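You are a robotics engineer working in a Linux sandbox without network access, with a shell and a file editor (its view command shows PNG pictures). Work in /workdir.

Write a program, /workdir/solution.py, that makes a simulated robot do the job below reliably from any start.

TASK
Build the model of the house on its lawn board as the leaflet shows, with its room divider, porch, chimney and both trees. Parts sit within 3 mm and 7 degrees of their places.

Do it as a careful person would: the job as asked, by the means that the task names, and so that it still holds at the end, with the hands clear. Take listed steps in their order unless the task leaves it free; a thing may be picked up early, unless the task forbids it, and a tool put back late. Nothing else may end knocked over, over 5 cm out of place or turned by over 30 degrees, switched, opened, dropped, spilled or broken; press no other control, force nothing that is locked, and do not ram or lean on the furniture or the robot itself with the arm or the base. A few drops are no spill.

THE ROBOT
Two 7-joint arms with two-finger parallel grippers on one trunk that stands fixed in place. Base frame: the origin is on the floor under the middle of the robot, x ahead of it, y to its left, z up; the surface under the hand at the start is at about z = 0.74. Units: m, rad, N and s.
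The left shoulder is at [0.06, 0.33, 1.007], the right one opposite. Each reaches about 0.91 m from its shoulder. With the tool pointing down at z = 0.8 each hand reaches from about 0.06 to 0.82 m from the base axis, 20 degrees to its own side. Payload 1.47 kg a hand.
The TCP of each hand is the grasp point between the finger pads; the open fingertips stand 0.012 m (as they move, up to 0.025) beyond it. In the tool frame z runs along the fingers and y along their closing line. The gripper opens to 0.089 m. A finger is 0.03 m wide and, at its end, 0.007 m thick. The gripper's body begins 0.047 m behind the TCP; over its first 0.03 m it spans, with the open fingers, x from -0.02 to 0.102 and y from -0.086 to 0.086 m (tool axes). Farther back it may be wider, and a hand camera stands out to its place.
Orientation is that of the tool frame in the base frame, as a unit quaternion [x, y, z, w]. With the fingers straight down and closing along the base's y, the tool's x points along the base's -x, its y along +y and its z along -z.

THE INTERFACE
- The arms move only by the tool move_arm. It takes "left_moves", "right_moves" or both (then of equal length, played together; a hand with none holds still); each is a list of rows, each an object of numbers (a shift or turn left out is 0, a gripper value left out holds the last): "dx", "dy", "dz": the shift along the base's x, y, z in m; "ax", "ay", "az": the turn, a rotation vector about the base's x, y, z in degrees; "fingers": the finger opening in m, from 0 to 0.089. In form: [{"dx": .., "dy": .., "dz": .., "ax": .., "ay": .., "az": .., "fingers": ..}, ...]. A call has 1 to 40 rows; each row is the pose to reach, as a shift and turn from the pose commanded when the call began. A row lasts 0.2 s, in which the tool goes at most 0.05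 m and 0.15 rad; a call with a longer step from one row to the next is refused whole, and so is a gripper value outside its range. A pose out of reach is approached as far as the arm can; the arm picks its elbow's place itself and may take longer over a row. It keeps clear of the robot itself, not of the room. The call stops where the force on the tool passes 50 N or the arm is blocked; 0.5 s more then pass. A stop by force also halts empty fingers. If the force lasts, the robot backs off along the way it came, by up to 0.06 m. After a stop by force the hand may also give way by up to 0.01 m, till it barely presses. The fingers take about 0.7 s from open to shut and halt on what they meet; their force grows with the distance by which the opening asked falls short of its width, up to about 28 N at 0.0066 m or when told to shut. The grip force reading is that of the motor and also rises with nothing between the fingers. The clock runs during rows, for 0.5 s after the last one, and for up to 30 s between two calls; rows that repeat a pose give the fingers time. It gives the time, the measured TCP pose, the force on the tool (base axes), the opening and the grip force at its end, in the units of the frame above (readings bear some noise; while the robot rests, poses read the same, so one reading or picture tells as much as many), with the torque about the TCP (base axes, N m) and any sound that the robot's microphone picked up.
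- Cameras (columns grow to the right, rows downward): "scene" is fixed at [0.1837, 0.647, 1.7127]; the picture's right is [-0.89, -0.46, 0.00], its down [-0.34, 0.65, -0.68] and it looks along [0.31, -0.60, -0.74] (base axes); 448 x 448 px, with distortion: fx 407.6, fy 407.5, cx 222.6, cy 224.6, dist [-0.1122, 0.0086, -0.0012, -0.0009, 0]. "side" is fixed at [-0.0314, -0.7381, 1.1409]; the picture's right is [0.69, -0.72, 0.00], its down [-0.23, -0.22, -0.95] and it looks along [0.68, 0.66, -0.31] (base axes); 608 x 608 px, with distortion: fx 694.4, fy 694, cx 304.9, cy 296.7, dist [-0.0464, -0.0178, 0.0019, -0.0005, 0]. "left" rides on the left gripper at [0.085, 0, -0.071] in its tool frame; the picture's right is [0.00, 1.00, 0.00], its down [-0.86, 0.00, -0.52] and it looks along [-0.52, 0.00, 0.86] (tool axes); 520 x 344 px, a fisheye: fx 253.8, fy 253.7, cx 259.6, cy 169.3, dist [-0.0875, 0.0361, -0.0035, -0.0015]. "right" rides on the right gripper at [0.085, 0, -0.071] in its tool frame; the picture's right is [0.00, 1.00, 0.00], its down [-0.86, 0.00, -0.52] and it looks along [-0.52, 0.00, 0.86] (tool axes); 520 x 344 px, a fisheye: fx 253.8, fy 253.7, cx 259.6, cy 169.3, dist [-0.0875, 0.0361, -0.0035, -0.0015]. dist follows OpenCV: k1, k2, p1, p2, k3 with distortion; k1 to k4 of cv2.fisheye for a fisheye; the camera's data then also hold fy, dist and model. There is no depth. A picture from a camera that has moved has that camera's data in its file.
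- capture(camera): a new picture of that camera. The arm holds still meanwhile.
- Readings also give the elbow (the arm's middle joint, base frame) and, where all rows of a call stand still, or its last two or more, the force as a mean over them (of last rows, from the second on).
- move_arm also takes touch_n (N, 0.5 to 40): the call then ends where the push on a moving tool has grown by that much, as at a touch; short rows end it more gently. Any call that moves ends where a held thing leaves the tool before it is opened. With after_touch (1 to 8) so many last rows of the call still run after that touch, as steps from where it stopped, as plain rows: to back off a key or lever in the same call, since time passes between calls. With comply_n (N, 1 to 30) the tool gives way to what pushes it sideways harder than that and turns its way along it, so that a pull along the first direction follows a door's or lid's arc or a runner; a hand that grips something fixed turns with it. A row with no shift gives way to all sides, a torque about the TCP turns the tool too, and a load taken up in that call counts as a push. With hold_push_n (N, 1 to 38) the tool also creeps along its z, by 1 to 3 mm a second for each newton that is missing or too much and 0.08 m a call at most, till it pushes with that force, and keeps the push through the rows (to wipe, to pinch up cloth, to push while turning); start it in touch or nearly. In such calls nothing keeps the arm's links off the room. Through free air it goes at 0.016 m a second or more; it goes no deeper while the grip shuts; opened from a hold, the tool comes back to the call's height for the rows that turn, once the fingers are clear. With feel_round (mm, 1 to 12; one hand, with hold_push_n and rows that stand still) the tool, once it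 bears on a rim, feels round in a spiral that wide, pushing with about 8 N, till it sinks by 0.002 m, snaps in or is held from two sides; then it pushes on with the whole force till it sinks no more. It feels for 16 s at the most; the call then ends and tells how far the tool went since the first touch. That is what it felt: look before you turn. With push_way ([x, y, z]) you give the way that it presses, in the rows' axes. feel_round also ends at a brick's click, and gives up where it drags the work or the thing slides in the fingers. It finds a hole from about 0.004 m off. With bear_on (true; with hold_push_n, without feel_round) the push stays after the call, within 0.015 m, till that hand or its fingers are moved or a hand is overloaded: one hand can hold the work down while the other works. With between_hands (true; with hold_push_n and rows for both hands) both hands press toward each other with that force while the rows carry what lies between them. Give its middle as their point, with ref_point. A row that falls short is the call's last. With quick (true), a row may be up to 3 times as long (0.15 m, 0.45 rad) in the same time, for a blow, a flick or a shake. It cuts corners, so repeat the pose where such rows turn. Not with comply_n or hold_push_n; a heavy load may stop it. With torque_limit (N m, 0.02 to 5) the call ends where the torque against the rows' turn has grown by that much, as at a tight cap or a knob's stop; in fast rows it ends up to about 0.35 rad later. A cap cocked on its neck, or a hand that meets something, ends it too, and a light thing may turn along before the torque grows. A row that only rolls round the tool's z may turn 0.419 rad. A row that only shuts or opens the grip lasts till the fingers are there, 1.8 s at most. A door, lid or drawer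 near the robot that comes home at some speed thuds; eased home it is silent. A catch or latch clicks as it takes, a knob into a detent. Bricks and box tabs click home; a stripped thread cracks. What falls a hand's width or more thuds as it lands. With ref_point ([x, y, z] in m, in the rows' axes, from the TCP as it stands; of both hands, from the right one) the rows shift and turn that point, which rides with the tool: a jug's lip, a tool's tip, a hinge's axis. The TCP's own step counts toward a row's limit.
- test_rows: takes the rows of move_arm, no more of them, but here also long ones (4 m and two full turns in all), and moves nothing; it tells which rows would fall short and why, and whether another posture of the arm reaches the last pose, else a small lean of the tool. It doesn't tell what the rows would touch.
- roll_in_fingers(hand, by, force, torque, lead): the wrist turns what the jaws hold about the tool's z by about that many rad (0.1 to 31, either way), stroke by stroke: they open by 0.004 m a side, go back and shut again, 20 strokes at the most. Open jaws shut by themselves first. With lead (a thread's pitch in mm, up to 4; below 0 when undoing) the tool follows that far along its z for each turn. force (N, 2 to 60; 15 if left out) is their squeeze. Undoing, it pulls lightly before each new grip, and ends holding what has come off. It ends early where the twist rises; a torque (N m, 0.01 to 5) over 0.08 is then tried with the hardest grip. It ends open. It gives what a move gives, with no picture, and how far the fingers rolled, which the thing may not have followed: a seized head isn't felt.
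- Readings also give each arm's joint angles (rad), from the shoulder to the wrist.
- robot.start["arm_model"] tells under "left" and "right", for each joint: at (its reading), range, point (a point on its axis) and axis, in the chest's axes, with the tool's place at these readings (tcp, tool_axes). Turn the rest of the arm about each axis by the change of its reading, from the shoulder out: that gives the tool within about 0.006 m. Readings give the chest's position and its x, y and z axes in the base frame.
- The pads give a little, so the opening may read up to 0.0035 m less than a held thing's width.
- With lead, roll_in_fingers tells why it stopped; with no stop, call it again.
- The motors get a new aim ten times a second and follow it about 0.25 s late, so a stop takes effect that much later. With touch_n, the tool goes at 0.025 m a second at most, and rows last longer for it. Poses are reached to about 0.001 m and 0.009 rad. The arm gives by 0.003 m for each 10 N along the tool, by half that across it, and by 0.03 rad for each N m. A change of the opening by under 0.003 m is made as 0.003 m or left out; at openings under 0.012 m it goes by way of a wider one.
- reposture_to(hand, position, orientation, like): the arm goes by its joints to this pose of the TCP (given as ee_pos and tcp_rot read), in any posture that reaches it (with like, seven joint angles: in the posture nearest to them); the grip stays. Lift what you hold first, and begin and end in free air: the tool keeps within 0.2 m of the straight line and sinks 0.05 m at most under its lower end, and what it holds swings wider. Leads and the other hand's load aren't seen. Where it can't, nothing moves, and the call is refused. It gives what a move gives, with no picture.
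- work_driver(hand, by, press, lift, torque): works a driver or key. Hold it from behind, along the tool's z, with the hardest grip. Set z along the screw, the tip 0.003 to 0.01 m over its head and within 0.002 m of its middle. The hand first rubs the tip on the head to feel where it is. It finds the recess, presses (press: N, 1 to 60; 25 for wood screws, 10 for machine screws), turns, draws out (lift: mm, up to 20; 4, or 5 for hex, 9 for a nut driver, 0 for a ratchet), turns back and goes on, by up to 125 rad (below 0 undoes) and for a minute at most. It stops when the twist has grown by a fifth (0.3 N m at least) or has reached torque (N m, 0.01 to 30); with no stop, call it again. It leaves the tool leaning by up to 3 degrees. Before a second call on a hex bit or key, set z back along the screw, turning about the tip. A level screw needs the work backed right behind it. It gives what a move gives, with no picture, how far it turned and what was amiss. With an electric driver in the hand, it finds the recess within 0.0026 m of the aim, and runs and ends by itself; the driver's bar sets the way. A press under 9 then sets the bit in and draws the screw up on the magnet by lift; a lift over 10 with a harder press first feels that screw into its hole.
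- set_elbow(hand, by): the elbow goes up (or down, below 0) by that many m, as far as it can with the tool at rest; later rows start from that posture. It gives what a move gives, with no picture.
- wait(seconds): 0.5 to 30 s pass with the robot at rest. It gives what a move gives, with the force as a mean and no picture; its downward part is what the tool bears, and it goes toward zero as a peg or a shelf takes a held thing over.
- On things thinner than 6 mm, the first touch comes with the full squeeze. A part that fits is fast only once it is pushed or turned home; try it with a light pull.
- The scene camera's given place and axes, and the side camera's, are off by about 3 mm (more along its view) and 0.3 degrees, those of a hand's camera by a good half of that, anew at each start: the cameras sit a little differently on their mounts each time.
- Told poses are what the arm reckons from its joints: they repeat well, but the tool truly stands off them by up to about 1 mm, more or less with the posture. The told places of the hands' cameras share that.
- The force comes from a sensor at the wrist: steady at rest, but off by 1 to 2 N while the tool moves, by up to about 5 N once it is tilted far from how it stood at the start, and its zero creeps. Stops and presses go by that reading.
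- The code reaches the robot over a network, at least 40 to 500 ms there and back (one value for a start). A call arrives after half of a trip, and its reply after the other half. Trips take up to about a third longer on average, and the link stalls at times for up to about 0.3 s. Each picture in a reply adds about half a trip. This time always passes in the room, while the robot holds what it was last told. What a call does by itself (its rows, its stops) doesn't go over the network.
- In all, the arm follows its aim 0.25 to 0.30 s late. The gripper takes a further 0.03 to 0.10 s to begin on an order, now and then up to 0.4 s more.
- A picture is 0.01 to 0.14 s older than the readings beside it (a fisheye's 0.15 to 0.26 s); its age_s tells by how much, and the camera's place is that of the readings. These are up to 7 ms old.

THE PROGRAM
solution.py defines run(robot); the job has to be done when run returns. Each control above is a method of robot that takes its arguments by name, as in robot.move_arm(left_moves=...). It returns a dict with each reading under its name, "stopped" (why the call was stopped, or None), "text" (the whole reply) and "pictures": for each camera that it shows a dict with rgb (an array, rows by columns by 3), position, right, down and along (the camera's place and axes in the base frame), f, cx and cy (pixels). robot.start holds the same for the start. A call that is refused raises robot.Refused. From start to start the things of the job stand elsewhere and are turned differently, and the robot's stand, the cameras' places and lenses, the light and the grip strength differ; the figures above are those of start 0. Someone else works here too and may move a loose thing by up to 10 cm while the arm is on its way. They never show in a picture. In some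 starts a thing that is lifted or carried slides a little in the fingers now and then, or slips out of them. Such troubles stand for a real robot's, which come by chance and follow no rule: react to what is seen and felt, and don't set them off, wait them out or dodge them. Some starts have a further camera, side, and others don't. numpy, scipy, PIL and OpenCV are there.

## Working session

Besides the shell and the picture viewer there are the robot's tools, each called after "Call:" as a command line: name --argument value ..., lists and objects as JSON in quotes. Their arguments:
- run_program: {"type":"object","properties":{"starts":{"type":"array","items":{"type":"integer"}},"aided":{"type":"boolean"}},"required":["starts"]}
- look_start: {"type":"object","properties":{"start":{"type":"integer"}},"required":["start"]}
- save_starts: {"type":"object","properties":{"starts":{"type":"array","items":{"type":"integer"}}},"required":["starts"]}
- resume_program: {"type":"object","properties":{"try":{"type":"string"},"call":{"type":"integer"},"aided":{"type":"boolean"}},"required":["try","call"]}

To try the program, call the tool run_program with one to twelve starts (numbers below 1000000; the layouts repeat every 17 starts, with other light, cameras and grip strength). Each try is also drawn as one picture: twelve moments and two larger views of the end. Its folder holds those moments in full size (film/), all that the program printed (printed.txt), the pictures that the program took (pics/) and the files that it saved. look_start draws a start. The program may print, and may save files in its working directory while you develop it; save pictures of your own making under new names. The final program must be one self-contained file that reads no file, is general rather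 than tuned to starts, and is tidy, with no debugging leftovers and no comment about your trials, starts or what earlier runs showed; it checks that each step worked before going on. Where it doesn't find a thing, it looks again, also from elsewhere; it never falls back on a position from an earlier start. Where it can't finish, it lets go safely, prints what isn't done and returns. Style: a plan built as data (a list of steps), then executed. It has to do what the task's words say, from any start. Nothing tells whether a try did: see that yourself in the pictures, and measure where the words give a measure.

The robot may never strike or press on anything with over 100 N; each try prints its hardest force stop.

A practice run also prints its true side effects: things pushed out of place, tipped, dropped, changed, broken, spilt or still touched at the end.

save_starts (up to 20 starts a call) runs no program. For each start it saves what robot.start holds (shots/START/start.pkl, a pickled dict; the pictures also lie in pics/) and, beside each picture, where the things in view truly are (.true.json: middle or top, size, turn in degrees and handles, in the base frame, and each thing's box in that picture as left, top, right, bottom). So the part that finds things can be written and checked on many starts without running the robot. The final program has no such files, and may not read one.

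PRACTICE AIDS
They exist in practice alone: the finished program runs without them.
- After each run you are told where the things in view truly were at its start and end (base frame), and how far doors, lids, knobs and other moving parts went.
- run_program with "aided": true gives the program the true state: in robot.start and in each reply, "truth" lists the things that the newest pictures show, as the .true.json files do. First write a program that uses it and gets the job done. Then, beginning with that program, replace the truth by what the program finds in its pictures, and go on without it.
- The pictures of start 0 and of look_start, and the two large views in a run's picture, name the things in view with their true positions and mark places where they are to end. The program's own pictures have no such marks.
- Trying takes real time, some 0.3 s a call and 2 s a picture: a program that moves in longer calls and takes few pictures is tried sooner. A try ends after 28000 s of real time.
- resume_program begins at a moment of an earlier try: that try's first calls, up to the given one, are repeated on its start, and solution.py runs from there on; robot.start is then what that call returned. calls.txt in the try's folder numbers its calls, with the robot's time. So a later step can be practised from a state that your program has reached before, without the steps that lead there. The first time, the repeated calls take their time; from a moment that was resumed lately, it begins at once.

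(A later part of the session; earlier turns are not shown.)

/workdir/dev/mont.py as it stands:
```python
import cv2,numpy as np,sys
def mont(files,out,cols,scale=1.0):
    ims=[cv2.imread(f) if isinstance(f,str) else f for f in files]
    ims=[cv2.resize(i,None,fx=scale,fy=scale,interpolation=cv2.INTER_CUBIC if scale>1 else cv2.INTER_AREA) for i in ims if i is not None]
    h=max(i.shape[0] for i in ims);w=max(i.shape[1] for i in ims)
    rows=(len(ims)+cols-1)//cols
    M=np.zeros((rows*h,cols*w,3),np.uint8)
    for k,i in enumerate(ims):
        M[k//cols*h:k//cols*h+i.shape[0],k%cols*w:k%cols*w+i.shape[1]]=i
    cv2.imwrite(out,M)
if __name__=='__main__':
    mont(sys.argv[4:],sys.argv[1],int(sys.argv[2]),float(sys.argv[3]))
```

```bash
cd /workdir; cat src/7_*.py
```

```text
# ---------------------------------------------------------------------------- the job

@dataclass
class Seat:
    """Where a part goes, and how it is brought there."""
    place: np.ndarray           # its pose on the board or stand
    gates: tuple = (12,)        # heights over that, in mm, at which the aim is checked
    aside: tuple = (0, 0)       # how far, in mm, it keeps from its neighbours on the way down


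PLAN = [
    ("survey",),
    ("draw_near", "rack", "divider"),
    ("build", "divider", Seat(socket(-35, 25, 90))),
    ("build", "door", Seat(socket(0, -26))),
    ("build", "doorway wall", Seat(socket(0, -26), (72, 48, 12), (0, -2.5))),
    ("draw_near", "board", "doorway wall"),
    ("build", "window wall", Seat(socket(0, 76), (72, 12), (0, 2.5))),
    ("build", "gable", Seat(socket(81, 25, 90), (79, 12), (2.5, 0))),
    ("build", "gable", Seat(socket(-81, 25, 90), (79, 12), (-2.5, 0))),
    ("push_back", "rack"),
    ("build", "column", Seat(socket(-28, -54))),
    ("build", "column", Seat(socket(28, -54))),
    ("build", "canopy", Seat(socket(0, -54, 90, 48), (23, 11), (0, -2))),
    ("build", "roof", Seat(socket(0, 25, 0, 54.5))),
    ("build", "chimney", Seat(socket(50, 53), (109, 12))),
    ("push_back", "board"),
    ("build", "maple", Seat(socket(122, -55))),
    ("build", "fir", Seat(socket(-122, -55))),
    ("inspect",),
]
SURVEY = [(0.42, 0.38, 30), (0.62, 0.36, 25), (0.62, 0.10, 0), (0.42, 0.10, 0)]     # x, outward, heading
NUDGES = [(0, 0), (0, 0), (1, 0), (-1, 0), (0, 1), (0, -1), (2, 0), (-2, 0)]        # mm, while seeking a slot
ATTEMPTS = 6


class Job:
    """Carries out the steps of the plan."""

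    def __init__(self, robot):
        self.hands = [Hand(robot, side) for side in HANDS]
        self.scene = Scene()
        self.planner = Planner(self.scene, self.hands)
        self.board = self.scene.stands["board"]
        self.area, self.built, self.pulls = None, {}, {}

    # ------------------------------------------------------------------ getting about

    def other(self, hand):
        return self.hands[hand is self.hands[0]]

    def fly(self, hand, goal, joints=None):
        """Takes a hand up, and over to a pose at the flying height."""
        rise = self.planner.ascent(hand, hand.frame)[1:]
        if rise:
            hand.move(*rise, step=0.045)
        joints = hand.arm.posture(goal) if joints is None else joints
        hand.reposture(goal, joints)

    def rest(self, hand):
        rotation = about(Z, -70 * hand.outward) @ about(Y, -25) @ DOWN
        goal = pose((0.3, 0.5 * hand.outward, self.scene.table + FLYING_HEIGHT + 0.02), rotation)
        if gap(hand.frame, goal)[0] > 0.01:
            self.fly(hand, goal)

    def watch(self, worker, tool):
        """Brings the other hand to where it sees the worker set a part down; gives the hands that can look."""
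        watcher, room = self.other(worker), Envelope(WIDE_OPEN, 0.04, 0.04)
        body = gripper_shade(WIDE_OPEN).cloud
        cloud = np.vstack([self.scene.cloud(), apply(worker.frame, body), apply(tool, body)])
        for goal, _ in self.planner.lookout(watcher, tool[:3, 3] + 0.03 * tool[:3, 2]):
            if not any(room.hits(each, cloud) for each in trace([watcher.frame, goal], 0.05)) \
                    and watcher.can_follow([goal]):
                watcher.move(goal, step=0.045, fingers=WIDE_OPEN)
                return [worker, watcher]
        return [worker]

    # ------------------------------------------------------------------ looking

    def look(self, hand, with_tint=False):
        view = hand.look()
        view.table, view.grippers = self.scene.table, [thing for each in self.hands for thing in each.outline()]
        view.balance(self.scene.known, (0.25, 0.1, 0.05) if with_tint else (0.06, 0.06), with_tint)
        return view

    def sweep(self, hand, with_tint=False):
        """Pictures of one half of the table."""
        self.rest(self.other(hand))
        views = []
        for x, outward, heading in SURVEY:
            tool = pose((x, outward * hand.outward, self.scene.table + FLYING_HEIGHT + 0.02),
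                        about(Z, heading * hand.outward) @ DOWN)
            if not views:
                self.fly(hand, tool)
            hand.move(tool, step=0.045, fingers=WIDE_OPEN)
            views.append(self.look(hand, with_tint))
        return views

    def survey(self):
        views = []
        for hand in self.hands:
            views += self.sweep(hand, with_tint=True)
            hand.calibrate(views[-len(SURVEY):])
        for root in self.scene.loose:
            self.scene.search(root, views)
        for root in self.scene.loose:
            self.find(root)
        self.scene.table = self.board.frame[2, 3] - BOARD_HEIGHT * MM
        footprint = self.scene.cloud()[:, :2]
        self.area = np.array([footprint.min(axis=0), footprint.max(axis=0)])

    def find(self, root):
        """Makes sure that it is known where a loose thing is."""
        views = []
        for hand in self.hands:
            if root.local is None:
                views += self.sweep(hand)
                self.scene.search(root, views)
        if root.local is None:
            raise Trouble(f"the {root.name} is nowhere to be seen")

    def sight(self, hands, part, base):
        """Measures a part, held or standing, and the board or stand under it, in the same pictures."""
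        views = [self.look(hand) for hand in hands]
        hand, scene = hands[0], self.scene

        def freedoms(scale):
            if part.base is hand.tool:
                flat = part.name not in ROUND
                loose = Freedom([part], scale * np.array([2, 0.3, 2]), scale * np.array([0.5 if flat else 2, 3, 0.5 if flat else 2]),
                                hand.frame[:3, :3], hand.frame[:3, 3] + 0.012 * hand.frame[:3, 2])
            else:
                loose = Freedom([part], scale, 2 * scale, pivot=part.frame[:3, 3])
            return [loose, *(Freedom([view], 1.5, 0.3, pivot=view.origin) for view in views[1:]),
                    *([scene.resting(base, 3, 2)] if base else [])]

        judged = [[part], *([scene.group(base)] if base else [])]
        if scene.measure(freedoms(1), views, judged):
            return
        if base and not scene.locate(base, views):
            base.local = None
            raise Trouble(f"the {base.name} is not where it was")
        if not scene.measure(freedoms(3), views, judged):
            raise Trouble(f"the {part.name} is not where it should be")

    # ------------------------------------------------------------------ handling one part

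    def take(self, part, plan):
        """Looks at a part from above and from close by, and pinches it."""
        hand, root = plan.hand, part.base or part
        width, opening = jaw(part.name)
        self.rest(self.other(hand))
        self.fly(hand, plan.descent[0], plan.joints)
        for path in (None, plan.descent):
            if path:
                hand.move(*path, fingers=opening)
            view = self.look(hand)
            self.scene.review(view)
            if not self.scene.locate(root, [view]):
                root.local = None
                raise Trouble("it is not where it was")
            if gap(part.frame @ plan.hold, plan.start @ plan.hold)[0] > 0.008 or part.error(plan.start)[1] > 8:
                raise Trouble("it has moved")
        if part.base:
            self.scene.measure([Freedom([part], 0.5, 1.5, pivot=part.frame[:3, 3]), self.scene.resting(root, 2, 1)], [view])
        tool = part.frame @ plan.hold
        if not hand.can_follow([tool, *plan.route[::4], plan.route[-1], plan.goal @ plan.hold]):
            raise Trouble("the arm can't follow the path")
        hand.move(backed(tool, STAND_OFF - 0.01))
        if not hand.move(tool, step=0.005, touch=5):
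            raise Trouble("the fingers met something")
        hand.grip(0)
        if not -0.004 < hand.width - width < 0.002:
            raise Trouble(f"the fingers closed on {hand.width / MM:.1f} mm")
        error = inverse(hand.frame) @ part.frame @ plan.hold
        part.base = hand.tool
        part.local = pose(error[:3, 3] * [1, 0, 1], turn(turn_vector(error[:3, :3]) * Y)) @ inverse(plan.hold)

    def carry(self, plan):
        hand = plan.hand
        hand.shift(0.015 * Z, step=0.005)
        hand.move(*plan.route, step=0.032)

    def steer(self, hand, part, goal):
        """Brings the held part to a pose near by, as exactly as the arm allows."""
        hand.move(goal @ inverse(part.local), step=0.01)
        for _ in range(3):
            error = goal[:3, 3] - part.frame[:3, 3]
            if np.linalg.norm(error[:2]) < 0.35 * MM:
                break
            hand.shift(error)

    def insert(self, hand, part, base, place, seat):
        """Lowers the held part through its gates into its seat, and lets go of it there."""
        def goal(height, aside=(0, 0)):
            return shifted(base.frame @ place, base.frame[:3, :3] @ np.r_[aside, height] * MM)

        def height():
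            return (part.frame[2, 3] - goal(0)[2, 3]) / MM

        hands = self.watch(hand, goal(0) @ inverse(part.local))
        self.sight(hands, part, base)
        for gate in seat.gates:
            for nudge in NUDGES:
                self.steer(hand, part, goal(height(), np.add(seat.aside, nudge)))
                passed = hand.shift((gate - height()) * MM * Z, step=0.005, touch=5)
                if not passed:
                    hand.shift(0.008 * Z)
                self.sight(hands, part, base)
                if passed:
                    break
            else:
                raise Trouble("something is in its way")
        for nudge in NUDGES:
            self.steer(hand, part, goal(seat.gates[-1], np.multiply(seat.aside, 0.1) + nudge))
            hand.shift(-(height() + 2) * MM * Z, step=1.5 * MM, touch=7)
            if 1.2 < height() < FOOT - 3:
                hand.shift(-(height() + 3) * MM * Z, step=1.5 * MM, touch=12)
            self.sight(hands, part, base)
            if height() < 1.5:
                break
            hand.shift((seat.gates[-1] - height() + 2) * MM * Z, step=0.005)
            self.sight(hands, part, base)
        else:
            raise Trouble("it does not go home")
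        self.release(hand, part, base)
        part.local = place
        self.sight(hands, part, base)
        distance, angle = part.error(goal(0))
        if distance > 2.5 * MM or angle > 5:
            raise Trouble(f"it sits {distance / MM:.1f} mm and {angle:.0f} degrees off")

    def lay_down(self, hand, part, goal):
        """Sets the held part on the table."""
        self.sight(self.watch(hand, goal @ inverse(part.local)), part, None)
        hand.move(shifted(goal @ inverse(part.local), 0.012 * Z), step=0.02)
        hand.shift(-0.015 * Z, step=1.5 * MM, touch=4)
        self.release(hand, part, None)
        if not self.scene.locate(part, [self.look(hand)]):
            part.local = None

    def release(self, hand, part, base):
        part.attach(base)
        hand.grip(jaw(part.name)[1])
        hand.move(backed(hand.frame, STAND_OFF), step=0.012)

    def recover(self):
        """Frees the hands after a mishap."""
        for hand in self.hands:
            for part in self.scene.group(hand.tool)[1:]:
                if hand.width < jaw(part.name)[0] - 0.005:
                    part.base = part.local = None
                else:
                    raise Trouble(f"the {part.name} is still in the hand")
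            if hand.width < 0.085 and hand.frame[2, 3] < self.scene.table + 0.2:
                hand.grip(min(hand.width + 0.012, WIDE_OPEN))
                hand.move(backed(hand.frame, 0.03), step=0.012)

    def persist(self, what, action):
        """Tries an action a few times, freeing the hands after each mishap."""
        for _ in range(ATTEMPTS):
            try:
                return action()
            except Trouble as trouble:
                print(f"{what}: {trouble}")
                self.recover()
        raise Trouble(f"the {what} could not be done")

    # ------------------------------------------------------------------ making room

    def lanes(self):
        """Where the board and the rack are drawn and pushed, and the fingers that push them."""
        return [apply(home, SHAPES[name].cloud) + way for name, (home, pull) in self.pulls.items()
                for way in (0, pull, pull + 0.03 * unit(pull))]

    def park(self, part, onward=None):
        """Moves a loose part to a free spot; with onward, to one from which it can be taken there."""
        holder = self.scene.stands["holder"]
        if part.name == "maple" and onward is None:
            for place in TREE_SOCKETS:
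                for plan in self.planner.transfers(part, [part.frame], [holder.frame @ place]):
                    return self.bring(part, plan, holder, Seat(place))
        spots = self.planner.spots(part, self.area, self.lanes())
        if onward is not None:
            spots = (plan.start for plan in itertools.islice(self.planner.transfers(part, spots, [onward]), 12))
        for goals in ([spots[:40]] if onward is None else ([spot] for spot in spots)):
            for plan in self.planner.transfers(part, [part.frame], goals):
                self.take(part, plan)
                self.carry(plan)
                return self.lay_down(plan.hand, part, plan.goal)
        raise Trouble(f"there is no place to put the {part.name}")

    def choose(self, part, goal):
        """A way to take a part to a pose, after clearing things away or laying the part anew if need be."""
        near = [other for other in self.scene.loose if other in self.scene.parts and other is not part
                and other.local is not None and np.linalg.norm(other.middle - part.middle) < 0.15]
        near.sort(key=lambda other: np.linalg.norm(other.middle - part.middle))
        for count in range(len(near) + 1):
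            for plan in self.planner.transfers(part, [part.frame], [goal], near[:count]):
                if count == 0:
                    return plan
                self.park(near[count - 1])
                return self.choose(part, goal)
        if part.base is None:
            self.park(part, onward=goal)
            self.find(part)
            for plan in self.planner.transfers(part, [part.frame], [goal]):
                return plan
        raise Trouble("there is no way to take it to its place")

    def bring(self, part, plan, base, seat):
        place = inverse(base.frame) @ plan.goal
        self.take(part, plan)
        self.carry(plan)
        self.insert(plan.hand, part, base, place, seat)

    # ------------------------------------------------------------------ the steps

    def build(self, name, seat):
        part = next(part for part in self.scene.parts if part.name == name and part not in self.built)

        def attempt():
            self.find(self.board)
            self.find(part.base or part)
            self.bring(part, self.choose(part, self.board.frame @ seat.place), self.board, seat)

        self.persist(name, attempt)
        self.built[part] = seat

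    def needed_pull(self, stand):
        """How far the board or the rack must come for the arms to work on all of it at ease."""
        if stand is self.board:
            parts = {part.name: part for part in self.scene.parts if part not in self.built}
            poses = [(parts[name], shifted(stand.frame @ seat.place, seat.gates[0] * MM * Z))
                     for _, name, seat in (step for step in PLAN if step[0] == "build") if name in parts]
        else:
            poses = [(part, shifted(part.frame, 0.06 * Z)) for part in self.scene.group(stand)[1:]]
        for pull in np.arange(0, 0.2, 0.02)[:, None] * -stand.frame[:3, 1] * [1, 1, 0]:
            if all(self.planner.effort(part, shifted(frame, pull)) < (6 if stand is self.board else 3) for part, frame in poses):
                break
        return pull

    def draw_near(self, name, handle):
        """Draws the board or the rack closer by a wall that stands in it, if it is too far away."""
        stand = self.scene.stands[name]
        wall = next(part for part in self.scene.group(stand) if part.name == handle)

        def attempt():
            self.find(stand)
            pull = self.needed_pull(stand)
            if not pull.any():
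                return
            self.pulls[name] = stand.frame, pull
            for part in self.scene.parts:
                if part.base is None and any(touches(stand.shape, shifted(stand.frame, share * (pull + 0.03 * unit(pull))),
                                                     apply(part.frame, part.shape.cloud), 0.012) for share in (0.5, 1)):
                    self.park(part)
            plan, place = self.choose(wall, shifted(wall.frame, pull)), wall.local
            self.take(wall, plan)
            before = wall.frame
            plan.hand.shift(pull, step=0.005, touch=20)
            stand.frame = wall.frame @ inverse(before) @ stand.frame
            self.release(plan.hand, wall, stand)
            wall.local = place
            self.sight([plan.hand], wall, stand)

        self.persist(f"pull on the {name}", attempt)

    def push_back(self, name):
        """Pushes the board or the rack back to where it was drawn from."""
        _, pull = self.pulls.pop(name, (None, 0))
        if np.linalg.norm(pull) > 0.03:
            self.persist(f"push on the {name}", lambda: self.shove(self.scene.stands[name], np.linalg.norm(pull)))

    def shove(self, stand, distance):
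        """Pushes a board or rack away, with the open fingertips against its near side."""
        self.find(stand)
        way, cloud, envelope = stand.frame[:3, 1], self.scene.cloud(), Envelope(WIDE_OPEN)
        edge = apply(stand.frame, stand.shape.hull[:, 1].min() * Y)
        for lean, flip, hand in itertools.product((0, 15, 30), (180, 0), self.hands):
            tool = pose(edge, stand.frame[:3, :3] @ about(Z, 90) @ about(Y, -lean) @ about(Z, flip) @ DOWN)
            tool = shifted(tool, Z * (self.scene.table + 0.004 - envelope.extent(tool, 2).min()) - 0.035 * way)
            arrival = not envelope.hits(tool, cloud) and self.planner.arrival(hand, tool, envelope, cloud)
            if arrival and hand.arm.follow([shifted(tool, (distance + 0.02) * way)], arrival[0]) is not None:
                break
        else:
            raise Trouble("there is no room for the fingers")
        self.rest(self.other(hand))
        self.fly(hand, arrival[2][0], arrival[1])
        hand.move(*arrival[2], fingers=WIDE_OPEN)
        before = stand.frame
        if not self.scene.locate(stand, [self.look(hand)]) or gap(before, stand.frame)[0] > 0.008:
            raise Trouble("it has moved")
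        if not hand.move(tool, step=0.005, touch=5):
            raise Trouble("the fingers met something")
        hand.shift((distance + 0.019) * way, step=0.005, touch=20)
        stand.frame = shifted(stand.frame, max((hand.frame[:3, 3] - tool[:3, 3]) @ way - 0.019, 0) * way)
        hand.move(shifted(hand.frame, -0.02 * way), shifted(hand.frame, 0.08 * Z - 0.02 * way), step=0.02)
        if not self.scene.locate(stand, [self.look(hand)]):
            stand.local = None

    def inspect(self):
        for hand in self.hands:
            self.rest(hand)


def run(robot):
    job, left = Job(robot), list(PLAN)
    try:
        while left:
            action, *arguments = left[0]
            getattr(job, action)(*arguments)
            left.pop(0)
        print("The house is built.")
    except Trouble as trouble:
        print(f"Stopped, because {trouble}. Not done:", ", ".join(" ".join(step[:2]) for step in left))
```

```bash
cd /workdir; cat dev/patch.py dev/mk.py dev/replay.py dev/build.py; cat dev/sim.py dev/simall.sh
```

```text
# ---- development aids: log, record, checkpoints
import pickle, time, os, base64, traceback
np.set_printoptions(precision=1, suppress=True, linewidth=250)
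DEV = dict(calls=0, t=0.0, truth=[], log=None, job=None, hook=None)
TRUE = {'board': 'lawn board', 'divider': 'room divider', 'gable': 'gable wall', 'door': 'model door', 'column': 'porch column', 'fir': 'model fir', 'maple': 'model maple', 'chimney': 'model chimney', 'canopy': 'porch canopy', 'roof': 'model roof', 'holder': 'small parts holder', 'rack': 'wall holder'}
def log(*a):
    DEV['log'].write('%4d %5.0f ' % (DEV['calls'], DEV['t']) + ' '.join(map(str, a)) + '\n'); DEV['log'].flush()
_print = print
def print(*a):
    log('PRINT', *a); _print('[%d]' % DEV['calls'], *a)
def vec(a, b):
    return np.r_[(b[:3, 3] - a[:3, 3]) / MM, np.degrees(turn_vector(b[:3, :3] @ a[:3, :3].T))]
def truth(thing):
    c = [t for t in DEV['truth'] if t['name'] == TRUE.get(thing.name, thing.name)]
    if not c or (thing.base or thing).local is None: return ''
    t = min(c, key=lambda t: np.linalg.norm(t['centre'] - thing.middle))
    return 'true%s t%s' % ((thing.middle - t['centre']) / MM, t['tilt'])
class Recorder:
    def __init__(s, robot):
        s.r, s.start, s.Refused = robot, robot.start, robot.Refused
        s.f = None if vars(robot).get('fake') else open('rec.pkl', 'wb')
        s.save('start', {}, robot.start)
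    def save(s, name, k, rep):
        if s.f:
            rep = dict(rep); rep['pictures'] = {c: {a: b for a, b in p.items() if a != 'rgb'} for c, p in (rep.get('pictures') or {}).items()}
            pickle.dump((name, k, rep), s.f); s.f.flush()
    def __getattr__(s, name):
        def call(**k):
            DEV['calls'] += 1
            try: rep = getattr(s.r, name)(**k)
            except s.Refused as e:
                s.save(name, k, {'refused': str(e)}); log('REFUSED', name, e); raise
            s.save(name, k, rep); DEV['t'] = rep.get('time_s', DEV['t']); DEV['last'] = rep
            if name == 'capture': DEV['truth'] = rep.get('truth', [])
            extra = [l for l in rep['text'].split('\n') if l and not l.startswith(('time_s', 'left_', 'right_', 'chest', 'truth')) and 'joints allow' not in l]
            if name != 'capture' and extra and extra != ['every row is in reach']: log('   text', name, ' / '.join(extra)[:260])
            return rep
        return call
def wrap(cls, name):
    def deco(f):
        old = getattr(cls, name); setattr(cls, name, lambda *a, **k: f(old, *a, **k))
    return deco
@wrap(Hand, 'move')
def _(old, h, *c, **k):
    a = h.frame
    try: return old(h, *c, **k)
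    finally:
        r = DEV['last']
        log('  move', h.side[0], 'by', vec(a, c[-1])[:3], 'err', vec(c[-1], h.frame), 'F', r.get(h.side + '_wrist_force'), 'w%.1f' % (h.width / MM), k.get('touch', ''))
@wrap(Hand, 'grip')
def _(old, h, o):
    old(h, o); log('  grip', h.side[0], o, 'w%.1f' % (h.width / MM), 'F', DEV['last'][h.side + '_wrist_force'])
@wrap(Hand, 'reposture')
def _(old, h, g, q):
    old(h, g, q); log('  repo', h.side[0], g[:3, 3] / MM, 'err', vec(g, h.frame), 'like', q, 'got', np.array(DEV['last'][h.side + '_joint angles']))
@wrap(Hand, 'calibrate')
def _(old, h, v):
    old(h, v); log('calib', h.side, vec(np.eye(4), h.correction), h.grey)
@wrap(Job, 'look')
def _(old, j, h, *a, **k):
    v = old(j, h, *a, **k); v.call, v.side = DEV['calls'], h.side; return v
_fit = fit
def fit(freedoms, views, things, **k):
    before = [f.members[0].frame for f in freedoms]
    counts = _fit(freedoms, views, things, **k)
    out = []
    for f, b in zip(freedoms, before):
        m = f.members[0]
        if isinstance(m, Thing):
            out.append('%s %s %s c%.2f %s' % (m.name, vec(b, m.frame), sum(counts[t] for t in f.members), colour_match(f.members, views, things)[0], truth(m)))
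        else: out.append('cam %s' % vec(b, m.frame))
    if things: log('  fit', [v.call for v in views], ' | '.join(out))
    if DEV['hook']: DEV['hook'](freedoms, views, things, counts)
    return counts
@wrap(Scene, 'search')
def _(old, s, root, views):
    t = time.time(); r = old(s, root, views); log(' search', root.name, r, root.middle / MM if r else '', 'tilt %.0f' % slant(root.frame[:3, 2], Z) if r else '', '%.1fs' % (time.time() - t)); return r
@wrap(Job, 'take')
def _(old, j, part, plan):
    h = plan.hand; a, b = plan.start @ plan.hold, plan.goal @ plan.hold
    log('TAKE', part.name, h.side, 'tilt %.0f/%.0f stretch %.2f/%.2f' % (slant(a[:3, 2], -Z), slant(b[:3, 2], -Z), h.arm.stretch(a), h.arm.stretch(b)), 'hold', plan.hold[:3, 3] / MM, 'to', plan.goal[:3, 3] / MM)
    return old(j, part, plan)
@wrap(Job, 'sight')
def _(old, j, hands, part, base, *a, **k):
    r = old(j, hands, part, base, *a, **k)
    if base: rel = inverse(base.frame) @ part.frame; log(' sight', part.name, 'on', base.name, rel[:3, 3] / MM, 'lean', np.degrees(rel[:2, 2]), 'yaw %.1f' % np.degrees(np.arctan2(rel[1, 0], rel[0, 0])))
    return r
def state(j):
    ev = j.scene.everything
    return dict(things=[(t.local, ev.index(t.base) if t.base in ev else None) for t in ev], table=j.scene.table, area=j.area, pulls=j.pulls,
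                built=[(ev.index(p), s.__dict__) for p, s in j.built.items()], hands=[(h.mount, h.correction, h.grey) for h in j.hands])
def restore(j, st):
    ev = j.scene.everything
    for t, (l, b) in zip(ev, st['things']): t.local, t.base = l, None if b is None else ev[b]
    j.scene.table, j.area, j.pulls = st['table'], st['area'], st['pulls']
    j.built = {ev[i]: Seat(**s) for i, s in st['built']}
    for h, v in zip(j.hands, st['hands']): h.mount, h.correction, h.grey = v
DEPTH = [0]
for _name in {step[0] for step in PLAN}:
    @wrap(Job, _name)
    def _(old, j, *a, _name=_name):
        if not DEPTH[0]:
            DEV['job'] = j; k = DEV['step'] = DEV.get('step', -1) + 1
            if DEV.get('resume'): restore(j, DEV.pop('resume'))
            log('STEP', k, _name, *a[:1], 'real %.0f cpu %.0f' % (time.time() - DEV['t0'], time.process_time()))
            if k and DEV.get('save'): pickle.dump(dict(state=state(j), step=k, call=DEV['calls'], start=DEV['start']), open('step%d.pkl' % k, 'wb'))
        DEPTH[0] += 1
        try: return old(j, *a)
        finally: DEPTH[0] -= 1
_run = run
def run(robot):
    DEV['log'] = open(vars(robot).get('logfile', 'log.txt'), 'w'); DEV['t0'] = time.time(); DEV['save'] = not vars(robot).get('fake')
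    r = Recorder(robot)
    if 'RESUME' in globals():
        ck = pickle.loads(base64.b64decode(RESUME)); DEV['resume'], DEV['step'], DEV['calls'] = ck['state'], ck['step'] - 1, ck['call']
        del PLAN[:ck['step']]
        now = r.wait(seconds=0.5); r.start = {**ck['start'], **{k: v for k, v in now.items() if k != 'pictures'}}
    DEV['start'] = {'arm_model': r.start['arm_model'], 'pictures': {h: {**r.start['pictures'][h], 'rgb': np.zeros((2, 2, 3))} for h in HANDS}}
    if 'LAST' in globals(): del PLAN[LAST + 1 - (DEV.get('step', -1) + 1):]
    try: _run(r)
    except Exception:
        log(traceback.format_exc()); raise
    log('END real %.0f cpu %.0f' % (time.time() - DEV['t0'], time.process_time()))
# mk.py [last=N] [resume=run/stepK.pkl] : solution.py with the development aids
import build,sys,base64,pickle
o=dict(a.split('=') for a in sys.argv[1:]);s=build.source(9,['/workdir/dev/patch.py']+([o['extra']] if 'extra' in o else []))
if 'last' in o: s+='\nLAST=%s\n'%o['last']
if 'resume' in o:
    b=open(o['resume'],'rb').read();s+='\nRESUME=%r\n'%base64.b64encode(b);print('call',pickle.loads(b)['call'])
open('/workdir/solution.py','w').write(s)
# replay.py RUN [show=call,call] [own=1] [upto=call]: replays a try offline; overlays of the fits at those calls go to view/a.png
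import build,sys,pickle,glob,cv2,numpy as np,types,os,re
from mont import mont
class Refused(Exception): pass
class End(BaseException): pass
def records(run):
    f=open(run+'/rec.pkl','rb');out=[]
    while True:
        try: out.append(pickle.load(f))
        except Exception: return out
def rundir(a): return sorted(glob.glob('/workdir/runs/%03d_start%s'%(int(a.split('.')[0]),a.split('.')[1] if '.' in a else '*')))[0]
class Fake:
    def __init__(s,run,upto=10**9):
        s.fake=1;s.logfile='/tmp/replay.txt';s.Refused=Refused;s.run=run;s.rec=records(run);s.k=0;s.upto=upto
        s.pics=sorted(p for p in glob.glob(run+'/pics/*.png') if not os.path.basename(p).startswith('000_'));s.pics.sort(key=lambda p:int(os.path.basename(p).split('_')[0]))
        n=sum(r[0]=='capture' for r in s.rec);s.pics=s.pics[len(s.pics)-n:];s.start=s.rec[0][2]
        for c,p in s.start['pictures'].items():
            im=cv2.imread(f'{run}/pics/000_{c}.png');p['rgb']=np.zeros((2,2,3)) if im is None else im[...,::-1]
    def __getattr__(s,name):
        def call(**k):
            while True:
                s.k+=1
                if s.k>=len(s.rec) or s.S.DEV['calls']>s.upto: raise End()
                n,_,rep=s.rec[s.k]
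                if n==name: break
                if n=='capture' and name=='move_arm':
                    s.k-=1;s.S.DEV['calls']-=1;return s.last
                if n=='capture': print('diverged at',s.S.DEV['calls'],name,n);raise End()
                s.S.DEV['calls']+=1
            if 'refused' in rep: raise Refused(rep['refused'])
            if name=='capture': rep['pictures'][k['camera']]['rgb']=cv2.imread(s.pics.pop(0))[...,::-1]
            elif name!='test_rows': s.last=rep
            return rep
        return call
def draw(S,v,group,things,focus,size=520,reach=3,pad=25):
    im=np.clip(255*(v.image[...,::-1]/255)**.7,0,255).astype(np.uint8);pts=[]
    for t in group:
        P,W,o,w,d=S.find_edges(v,t,[*group,*things],reach)
        if len(P): pts.append((v.project(P),w))
    a=v.project(S.apply(focus.frame,focus.shape.hull));lo=np.clip(a.min(0)-pad,0,[480,300]).astype(int);hi=np.maximum(np.minimum(a.max(0)+pad,[520,344]).astype(int),lo+40)
    im=im[lo[1]:hi[1],lo[0]:hi[0]];sc=size/max(im.shape[:2]);im=cv2.resize(im,None,fx=sc,fy=sc,interpolation=cv2.INTER_CUBIC)
    for a,w in pts:
        for p,k in zip(a,w): cv2.circle(im,tuple(np.round(((p-lo+.5)*sc-.5)*16).astype(int)),14,(0,255,255) if k>.15 else (255,0,255),-1,cv2.LINE_AA,4)
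    im=im[::-1,::-1].copy();cv2.putText(im,'%d %s'%(v.call,focus.name),(3,14),0,.5,(0,0,255),1);return im
def load(run,own=False):
    old=open(run+'/solution.py').read()
    src=old if own else build.source(9,['/workdir/dev/patch.py'])+'\n'+'\n'.join(re.findall(r'^(?:LAST|RESUME)=.*$',old,re.M))
    open('/tmp/replay_src.py','w').write(src);S=types.ModuleType('sol');sys.modules['sol']=S;exec(compile(src,'/tmp/replay_src.py','exec'),S.__dict__);return S
def play(run,own=False,upto=10**9,hook=None):
    S=load(run,own);r=Fake(run,upto);r.S=S
    if hook: S.DEV['hook']=lambda *a:hook(S,*a)
    try: S.run(r)
    except End: pass
    return S
if __name__=='__main__':
    o=dict(a.split('=') for a in sys.argv[2:]);show=[int(x) for x in o.get('show','').split(',') if x];ims={}
    def hook(S,fr,views,things,counts):
        for v in views:
            if v.call in show and things and (fr[0].members[0].name==o.get('name',fr[0].members[0].name)): ims[v.call]=draw(S,v,list(counts),things,fr[0].members[0],int(o.get('size',400)),pad=int(o.get('pad',25)))
    play(rundir(sys.argv[1]),'own' in o,int(o.get('upto',max(show)+1 if show else 10**9)),hook)
    if ims: mont([ims[k] for k in sorted(ims)],'/workdir/view/a.png',min(len(ims),int(o.get('cols',4))))
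import glob,sys
def source(upto=9,extra=()):
    return ''.join(open(f).read() for f in sorted(glob.glob('/workdir/src/[0-9]_*.py')) if int(f.split('/')[-1][0])<=upto)+''.join('\n\n'+open(f).read() for f in extra)
def load(upto=9):
    import types
    m=types.ModuleType('sol');sys.modules['sol']=m
    open('/tmp/sol_%d.py'%upto,'w').write(source(upto))
    exec(compile(source(upto),'/tmp/sol_%d.py'%upto,'exec'),m.__dict__);return m
if __name__=='__main__':
    open('/workdir/solution.py','w').write(source(9,sys.argv[1:]))
# planner-only dry run on the true layouts
import build,pickle,numpy as np,time,sys,types
from lay import truths
np.set_printoptions(precision=3,suppress=True,linewidth=200)
S=build.load(7)
NAMES={'lawn board':'board','room divider':'divider','model fir':'fir','model maple':'maple','porch canopy':'canopy','model roof':'roof','small parts holder':'holder'}
BOARD={1:(0.68,0.05),9:(0.68,-0.05)}
def setup(s):
    job=S.Job(types.SimpleNamespace(start=pickle.load(open(f'../shots/{s}/start.pkl','rb'))));sc=job.scene
    by={t.name:t for t in sc.loose}
    if s in BOARD: by['board'].frame=S.pose((*BOARD[s],.76),S.about(S.Z,-90))
    for t in truths(s):
        k=NAMES.get(t['name'])
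        if not k: continue
        sh=S.SHAPES[k];R=S.about(S.Z,t['yaw']+(90 if k=='canopy' else -90 if k=='fir' else 0))
        if t['tilt']>45: R=R@S.about(S.Y,101)
        f=S.pose(np.array(t['centre'])-R@sh.middle,R)
        if k=='divider': by['rack'].frame=f@S.pose((0,.088,.008))
        elif k=='fir':
            z=by[k].resting(R,.74+(.01 if t['centre'][2]>.762 else 0))[2,3];f[2,3]=z;by[k].frame=f
        else: by[k].frame=f
    fp=sc.cloud()[:,:2];job.area=np.array([fp.min(0),fp.max(0)])
    return job
def desc(plan):
    h=plan.hand;a,b=plan.start@plan.hold,plan.goal@plan.hold
    t=lambda f:np.degrees(np.arccos(min(1,-f[2,2])))
    return '%s t%.0f/%.0f s%.2f/%.2f z%.2f n%d'%(h.side[0],t(a),t(b),h.arm.stretch(a),max(h.arm.stretch(b),h.arm.stretch(plan.route[-1])),plan.route[0][2,3],len(plan.route))
if __name__=='__main__':
  for s in map(int,sys.argv[1:]):
    job=setup(s);out=[]
    def bring(part,plan,base,seat): out.append(part.name+' '+desc(plan));part.base=base;part.frame=plan.goal
    def take(part,plan): job.plan=plan
    def lay(hand,part,goal): out.append('PARK '+part.name+' '+desc(job.plan)+str(goal[:2,3]));part.frame=goal
    job.bring,job.take,job.carry,job.lay_down,job.recover=bring,take,lambda p:None,lay,lambda:None
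    job.release=lambda *a:None;job.sight=lambda *a:None;job.rest=job.fly=lambda *a:None
    S.ATTEMPTS=1
    for h in job.hands:
        def shift(way,h=h,**k):
            out.append('PULL %.2f %s'%(np.linalg.norm(way),desc(job.plan)));st=job.cur;st.frame=S.shifted(st.frame,way);raise StopIteration
        h.shift=shift
    for a,*args in S.PLAN[1:-1]:
        t0=time.time()
        try:
            if a=='draw_near': job.cur=job.scene.stands[args[0]]
            if a=='push_back':
                st=job.scene.stands[args[0]];_,p=job.pulls.pop(args[0],(0,np.zeros(3)))
                if np.linalg.norm(p)>.03: st.frame=S.shifted(st.frame,-p)
            else: getattr(job,a)(*args)
        except StopIteration: pass
        except S.Trouble as e: out.append('FAIL %s %s'%(args[0],e))
        if time.time()-t0>3: out[-1]+=' (%.0fs)'%(time.time()-t0)
    out=[o for o in out if 'PARK' in o or 'PULL' in o or 'FAIL' in o or o.startswith(('fir','window','roof')) or o.endswith('s)') or '/0.98' in o or '/0.99' in o]
    print(s,' | '.join(out),flush=True)
cd /workdir/dev; (timeout 570 python3 sim.py 0 1 2 3 4 5 6 7 8 > /tmp/a.txt 2>&1 &  timeout 570 python3 sim.py 9 10 11 12 13 14 15 16 > /tmp/b.txt 2>&1; wait); cat /tmp/a.txt /tmp/b.txt | sed 's/ z[0-9.]* n[0-9]*//g; s/doorway wall/dw/; s/window wall/ww/; s/column/col/g; s/s0\./s./g; s/\/0\./\/./g'
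```

```bash
cd /workdir; tail -n 22 runs/010_start8/log.txt | cut -c1-330; echo; tail -n 22 runs/010_start2/log.txt | cut -c1-330; grep -h STEP runs/010_start2/log.txt; ls -la --time-style=full-iso runs/010_start*/log.txt runs/010_start*/solution.py
```

```text
  71   110   fit [70, 71] door [ 0.2 -0.3 -0.3  0.4 -0.1 -0. ] [128 144] c0.35 true[-0.9 -1.1  0.3] t0 | cam [-0.6 -0.9  1.2  0.  -0.1  0.1] | board [ 0.2 -1.4  0.3  0.   0.1 -0. ] [1565 1628] c0.82 true[-0.9 -0.5  1.3] t0
  71   110  sight door on board [ -0.6 -27.2  21.9] lean [-0.1 -0.2] yaw -0.2
  72   111   move r by [ 1.3 -0.6  0. ] err [ 0.8  0.2 -0.6 -0.3  0.  -0.2] F [-0.2, 0.3, -0.4] w8.1 
  73   112   move r by [-0.8  0.1  0.6] err [ 0.9 -0.1 -0.4  0.   0.   0. ] F [-0.4, 0.4, -0.2] w8.1 
  74   113   move r by [-0.9  0.1  0.4] err [-0.5  0.3  0.8  0.   0.   0. ] F [-0.1, 0.3, -0.4] w8.1 
  75   114   move r by [ 0.5 -0.3 -0.8] err [-0.3 -0.7 -0.4  0.   0.   0. ] F [-0.2, 0.3, -0.5] w8.1 
  76   116   move r by [  0.    0.  -17.5] err [ 0.2  0.1 -0.1  0.   0.   0. ] F [0.0, 0.0, -0.4] w8.1 5
  78   116   fit [77, 78] door [ 0.1  0.3 -0.   0.9 -0.  -0. ] [111 141] c0.36 true[-0.3 -0.8  0.3] t0 | cam [-0.5 -0.4  1.1  0.  -0.2  0.1] | board [ 0.2 -0.1 -0.2  0.  -0.1  0. ] [1561 1590] c0.79 true[-0.7 -0.5  1.1] t0
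  78   116   fit [77, 78] board [ 0.  -0.  -0.3 -0.  -0.3  0. ] [1524 1606] c0.79 true[-0.8 -0.5  1. ] t0
  78   116   fit [77, 78] door [-0.1 -0.3 -1.5  3.7  0.1  0.1] [114 139] c0.37 true[-0.4 -2.7 -1.2] t0 | cam [-0.6 -0.4  1.1  0.  -0.2  0.1] | board [ 0.2 -0.   0.1  0.   0.1 -0. ] [1556 1590] c0.79 true[-0.7 -0.6  1.1] t0
  78   116  sight door on board [  0.4 -27.    2.8] lean [3.4 0.6] yaw -0.1
  79   117   move r by [0.3 3.8 1. ] err [ 0.6  0.1  0.2 -0.1 -0.1  0.1] F [0.3, 0.2, -0.2] w8.1 
  80   118   move r by [-0.7 -0.  -0.2] err [-0.5  0.  -0.1  0.   0.   0. ] F [0.1, 0.2, 0.0] w8.1 
  81   119   move r by [ 0.5 -0.   0.1] err [0.8 0.2 0.2 0.  0.  0. ] F [0.0, 0.2, 0.0] w8.1 
  82   120   move r by [-0.8 -0.2 -0.2] err [-0.3 -0.3 -0.1  0.   0.   0. ] F [0.0, 0.4, -0.5] w8.1 
  83   123   move r by [  0.    0.  -13.9] err [ 0.6 -0.4  0.9 -0.2 -0.2  0. ] F [0.1, -2.4, 1.6] w8.1 7
  85   123   fit [84, 85] door [-0.1 -0.2 -0.3  0.2  0.1  0. ] [ 74 108] c0.27 true[-1.4 -2.6 -1.2] t3 | cam [-0.8 -0.2  1.3  0.  -0.2  0.1] | board [-0.2  0.1  0.2  0.   0.  -0. ] [1406 1478] c0.83 true[-0.9 -0.4  1.3] t0
  85   123   fit [84, 85] board [-0.3  0.1  0.1 -0.  -0.1  0. ] [1367 1488] c0.83 true[-1.  -0.4  1.2] t0
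  85   123   fit [84, 85] door [-0.2 -1.2 -1.   0.2  0.3  0.1] [ 70 105] c0.27 true[-1.4 -3.5 -1.8] t3 | cam [-0.8 -0.2  1.3  0.  -0.2  0.1] | board [ 0.1 -0.   0.1  0.   0.1 -0. ] [1408 1480] c0.83 true[-0.9 -0.4  1.3] t0
  85   123 PRINT door: the door is not where it should be
  85   123 PRINT Stopped, because the door is still in the hand. Not done: build door, build doorway wall, draw_near board, build window wall, build gable, build gable, push_back rack, build column, build column, build canopy, build roof, build chimney, push_back board, build maple, build fir, inspect
  85   123 END real 100 cpu 15

 263   381 STEP 10 build column real 314 cpu 34
 263   381 TAKE column right tilt 10/10 stretch 0.59/0.90 hold [ 0.  -2.4 57.4] to [625.3  77.7 753.1]
 264   384   move l by [  0.    0.  104.5] err [-0.4 -0.2 -0.5  0.  -0.   0. ] F [0.0, 0.1, 0.3] w19.2 
 265   386   repo l [ 300.   500.  1019.6] err [ 0.   0.2 -0.4 -0.  -0.2 -0. ] like [-0.9 -0.5  0.   2.3  0.4  1.5  0.9] got [-0.9 -0.5 -0.   2.4  0.4  1.5  0.9]
 266   387   move r by [ 0.   0.  25.1] err [ 0.2  0.9  0.7 -0.   0.1  0.1] F [-1.5, 0.2, -0.6] w88.8 
 267   390   repo r [ 534.  -200.5  999.6] err [ 0.1 -0.   0.3 -0.1 -0.2  0.2] like [ 0.3 -0.1  0.   2.1 -0.1  1.   0.3] got [ 0.3 -0.1 -0.   2.1 -0.1  1.   0.3]
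 268   390   fit [268] holder [ 0.2 -0.1 -0.2  0.5  0.1 -0.3] [214 231] c0.88 true[-0.2  0.9  0.7] t0
 269   393   move r by [  -0.9    0.3 -147.5] err [-1.1  0.4 -0.3 -0.  -0.2 -0.1] F [-0.1, -1.1, -0.1] w20.4 
 270   393   fit [270] holder [-0.1 -0.7  0.  -0.2  0.   0.2] [439 460] c0.89 true[-0.2  0.1  0.7] t0
 270   393   fit [270] column [ 0.   0.1  0.   0.2  0.3 -0. ] [48 52] c0.41 true[-0.1 -0.3  0.6] t0 | holder [ 0.  0.  0. -0. -0. -0.] [442 460] c0.89 true[-0.2  0.2  0.7] t0
 272   395   move r by [ 2.5 -1.4 -9.8] err [-0.8  0.2 -0.6  0.1  0.3  0.2] F [0.1, -0.8, 0.0] w20.4 
 273   398   move r by [  6.8   0.1 -33.9] err [-0.2  0.1  0.6 -0.2 -0.  -0.3] F [-0.1, -0.8, 0.0] w20.4 5
 274   399   grip r 0 w10.0 F [-0.1, -0.9, 0.0]
 275   401   move r by [ 0.  0. 15.] err [-0.1  0.6 -0.4  0.   0.   0. ] F [0.0, -0.9, -0.3] w10.0 
 276   404   move r by [ 80.6 278.3  37.4] err [ 0.3 -0.4  0.3  0.1 -0.   0.2] F [0.0, -1.0, -0.1] w10.0 
 278   407   move l by [ 249.1 -206.5  -44.6] err [-0.  -0.5  0.4 -0.1  0.3  0.1] F [-1.0, -0.1, 0.5] w88.8 
 280   407   fit [279, 280] column [-1.1  0.1 -0.2  0.1  0.  -0.1] [ 69 112] c0.14 true[-0.7 -0.3  0.7] t0 | cam [-1.4  0.4  0.1  0.1 -0.1  0.3] | board [ 0.6  0.5 -1.1  0.1 -0.   0.2] [1744 2414] c0.67 true[-0.2 -0.   0.1] t0
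 280   407   fit [279, 280] board [ 0.7  0.4 -0.8  0.2 -0.   0.2] [1703 2414] c0.67 true[-0.2 -0.1  0.3] t0
 280   407   fit [279, 280] column [-1.3  0.2 -0.9  0.  -0.3 -0.3] [ 66 111] c0.14 true[-1.1 -0.3  0. ] t0 | cam [-1.4  0.4  0.1  0.1 -0.1  0.3] | board [-0.   0.1 -0.2 -0.1  0.  -0. ] [1748 2416] c0.67 true[-0.2 -0.   0.1] t0
 280   407 PRINT column: the column is not where it should be
 280   407 PRINT Stopped, because the column is still in the hand. Not done: build column, build column, build canopy, build roof, build chimney, push_back board, build maple, build fir, inspect
 280   407 END real 332 cpu 36
   0     0 STEP 0 survey real 0 cpu 1
  31    66 STEP 1 draw_near rack real 50 cpu 13
  31    66 STEP 2 build divider real 50 cpu 13
  60   107 STEP 3 build door real 83 cpu 15
  95   152 STEP 4 build doorway wall real 116 cpu 16
 141   210 STEP 5 draw_near board real 169 cpu 18
 141   210 STEP 6 build window wall real 169 cpu 18
 181   272 STEP 7 build gable real 222 cpu 28
 223   329 STEP 8 build gable real 270 cpu 31
 263   381 STEP 9 push_back rack real 314 cpu 34
 263   381 STEP 10 build column real 314 cpu 34
-rw-r--r-- 1 agent agent 34557 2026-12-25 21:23:16.633261894 +0000 runs/010_start2/log.txt
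-rw-r--r-- 1 agent agent 87126 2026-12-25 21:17:43.569395217 +0000 runs/010_start2/solution.py
-rw-r--r-- 1 agent agent 11678 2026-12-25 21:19:25.333252138 +0000 runs/010_start8/log.txt
-rw-r--r-- 1 agent agent 87126 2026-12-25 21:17:44.382236478 +0000 runs/010_start8/solution.py
```

```bash
cd /workdir/dev; time python3 replay.py 10.8 show=77,78,84,85 name=door; tail -3 /tmp/replay.txt | cut -c1-200
```

```text
[85] door: the door is not where it should be
[85] Stopped, because the door is still in the hand. Not done: build door, build doorway wall, draw_near board, build window wall, build gable, build gable, push_back rack, build column, build column, build canopy, build roof, build chimney, push_back board, build maple, build fir, inspect
  85   123 PRINT door: the door is not where it should be
  85   123 PRINT Stopped, because the door is still in the hand. Not done: build door, build doorway wall, draw_near board, build window wall, build gable, build gable, push_back rack, build column, b
  85   123 END real 17 cpu 26
real	0m17.671s
user	0m24.690s
sys	0m1.225s
```

View /workdir/view/a.png

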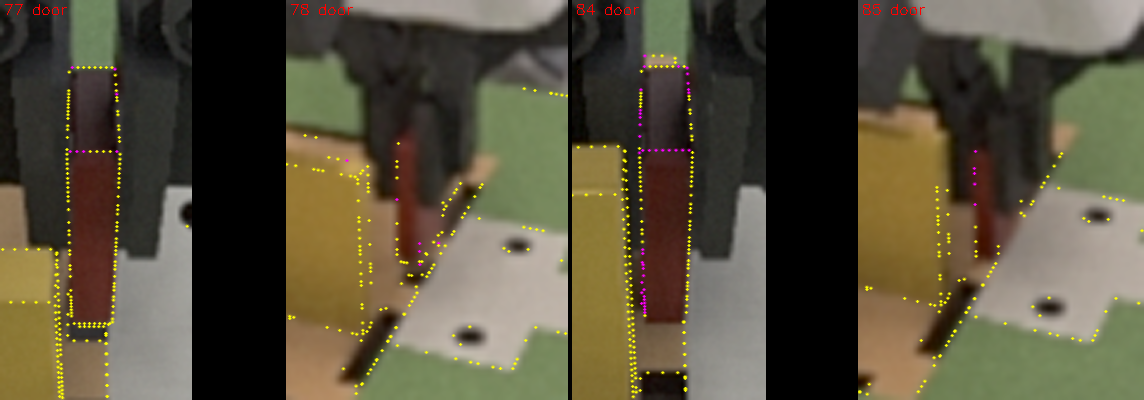

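```bash
cd /workdir/dev; time python3 replay.py 10.2 show=270,279,280 name=column pad=50 size=500 | tail -1
```

```text
[280] Stopped, because the column is still in the hand. Not done: build column, build column, build canopy, build roof, build chimney, push_back board, build maple, build fir, inspect
real	0m36.143s
user	0m52.051s
sys	0m1.058s
```

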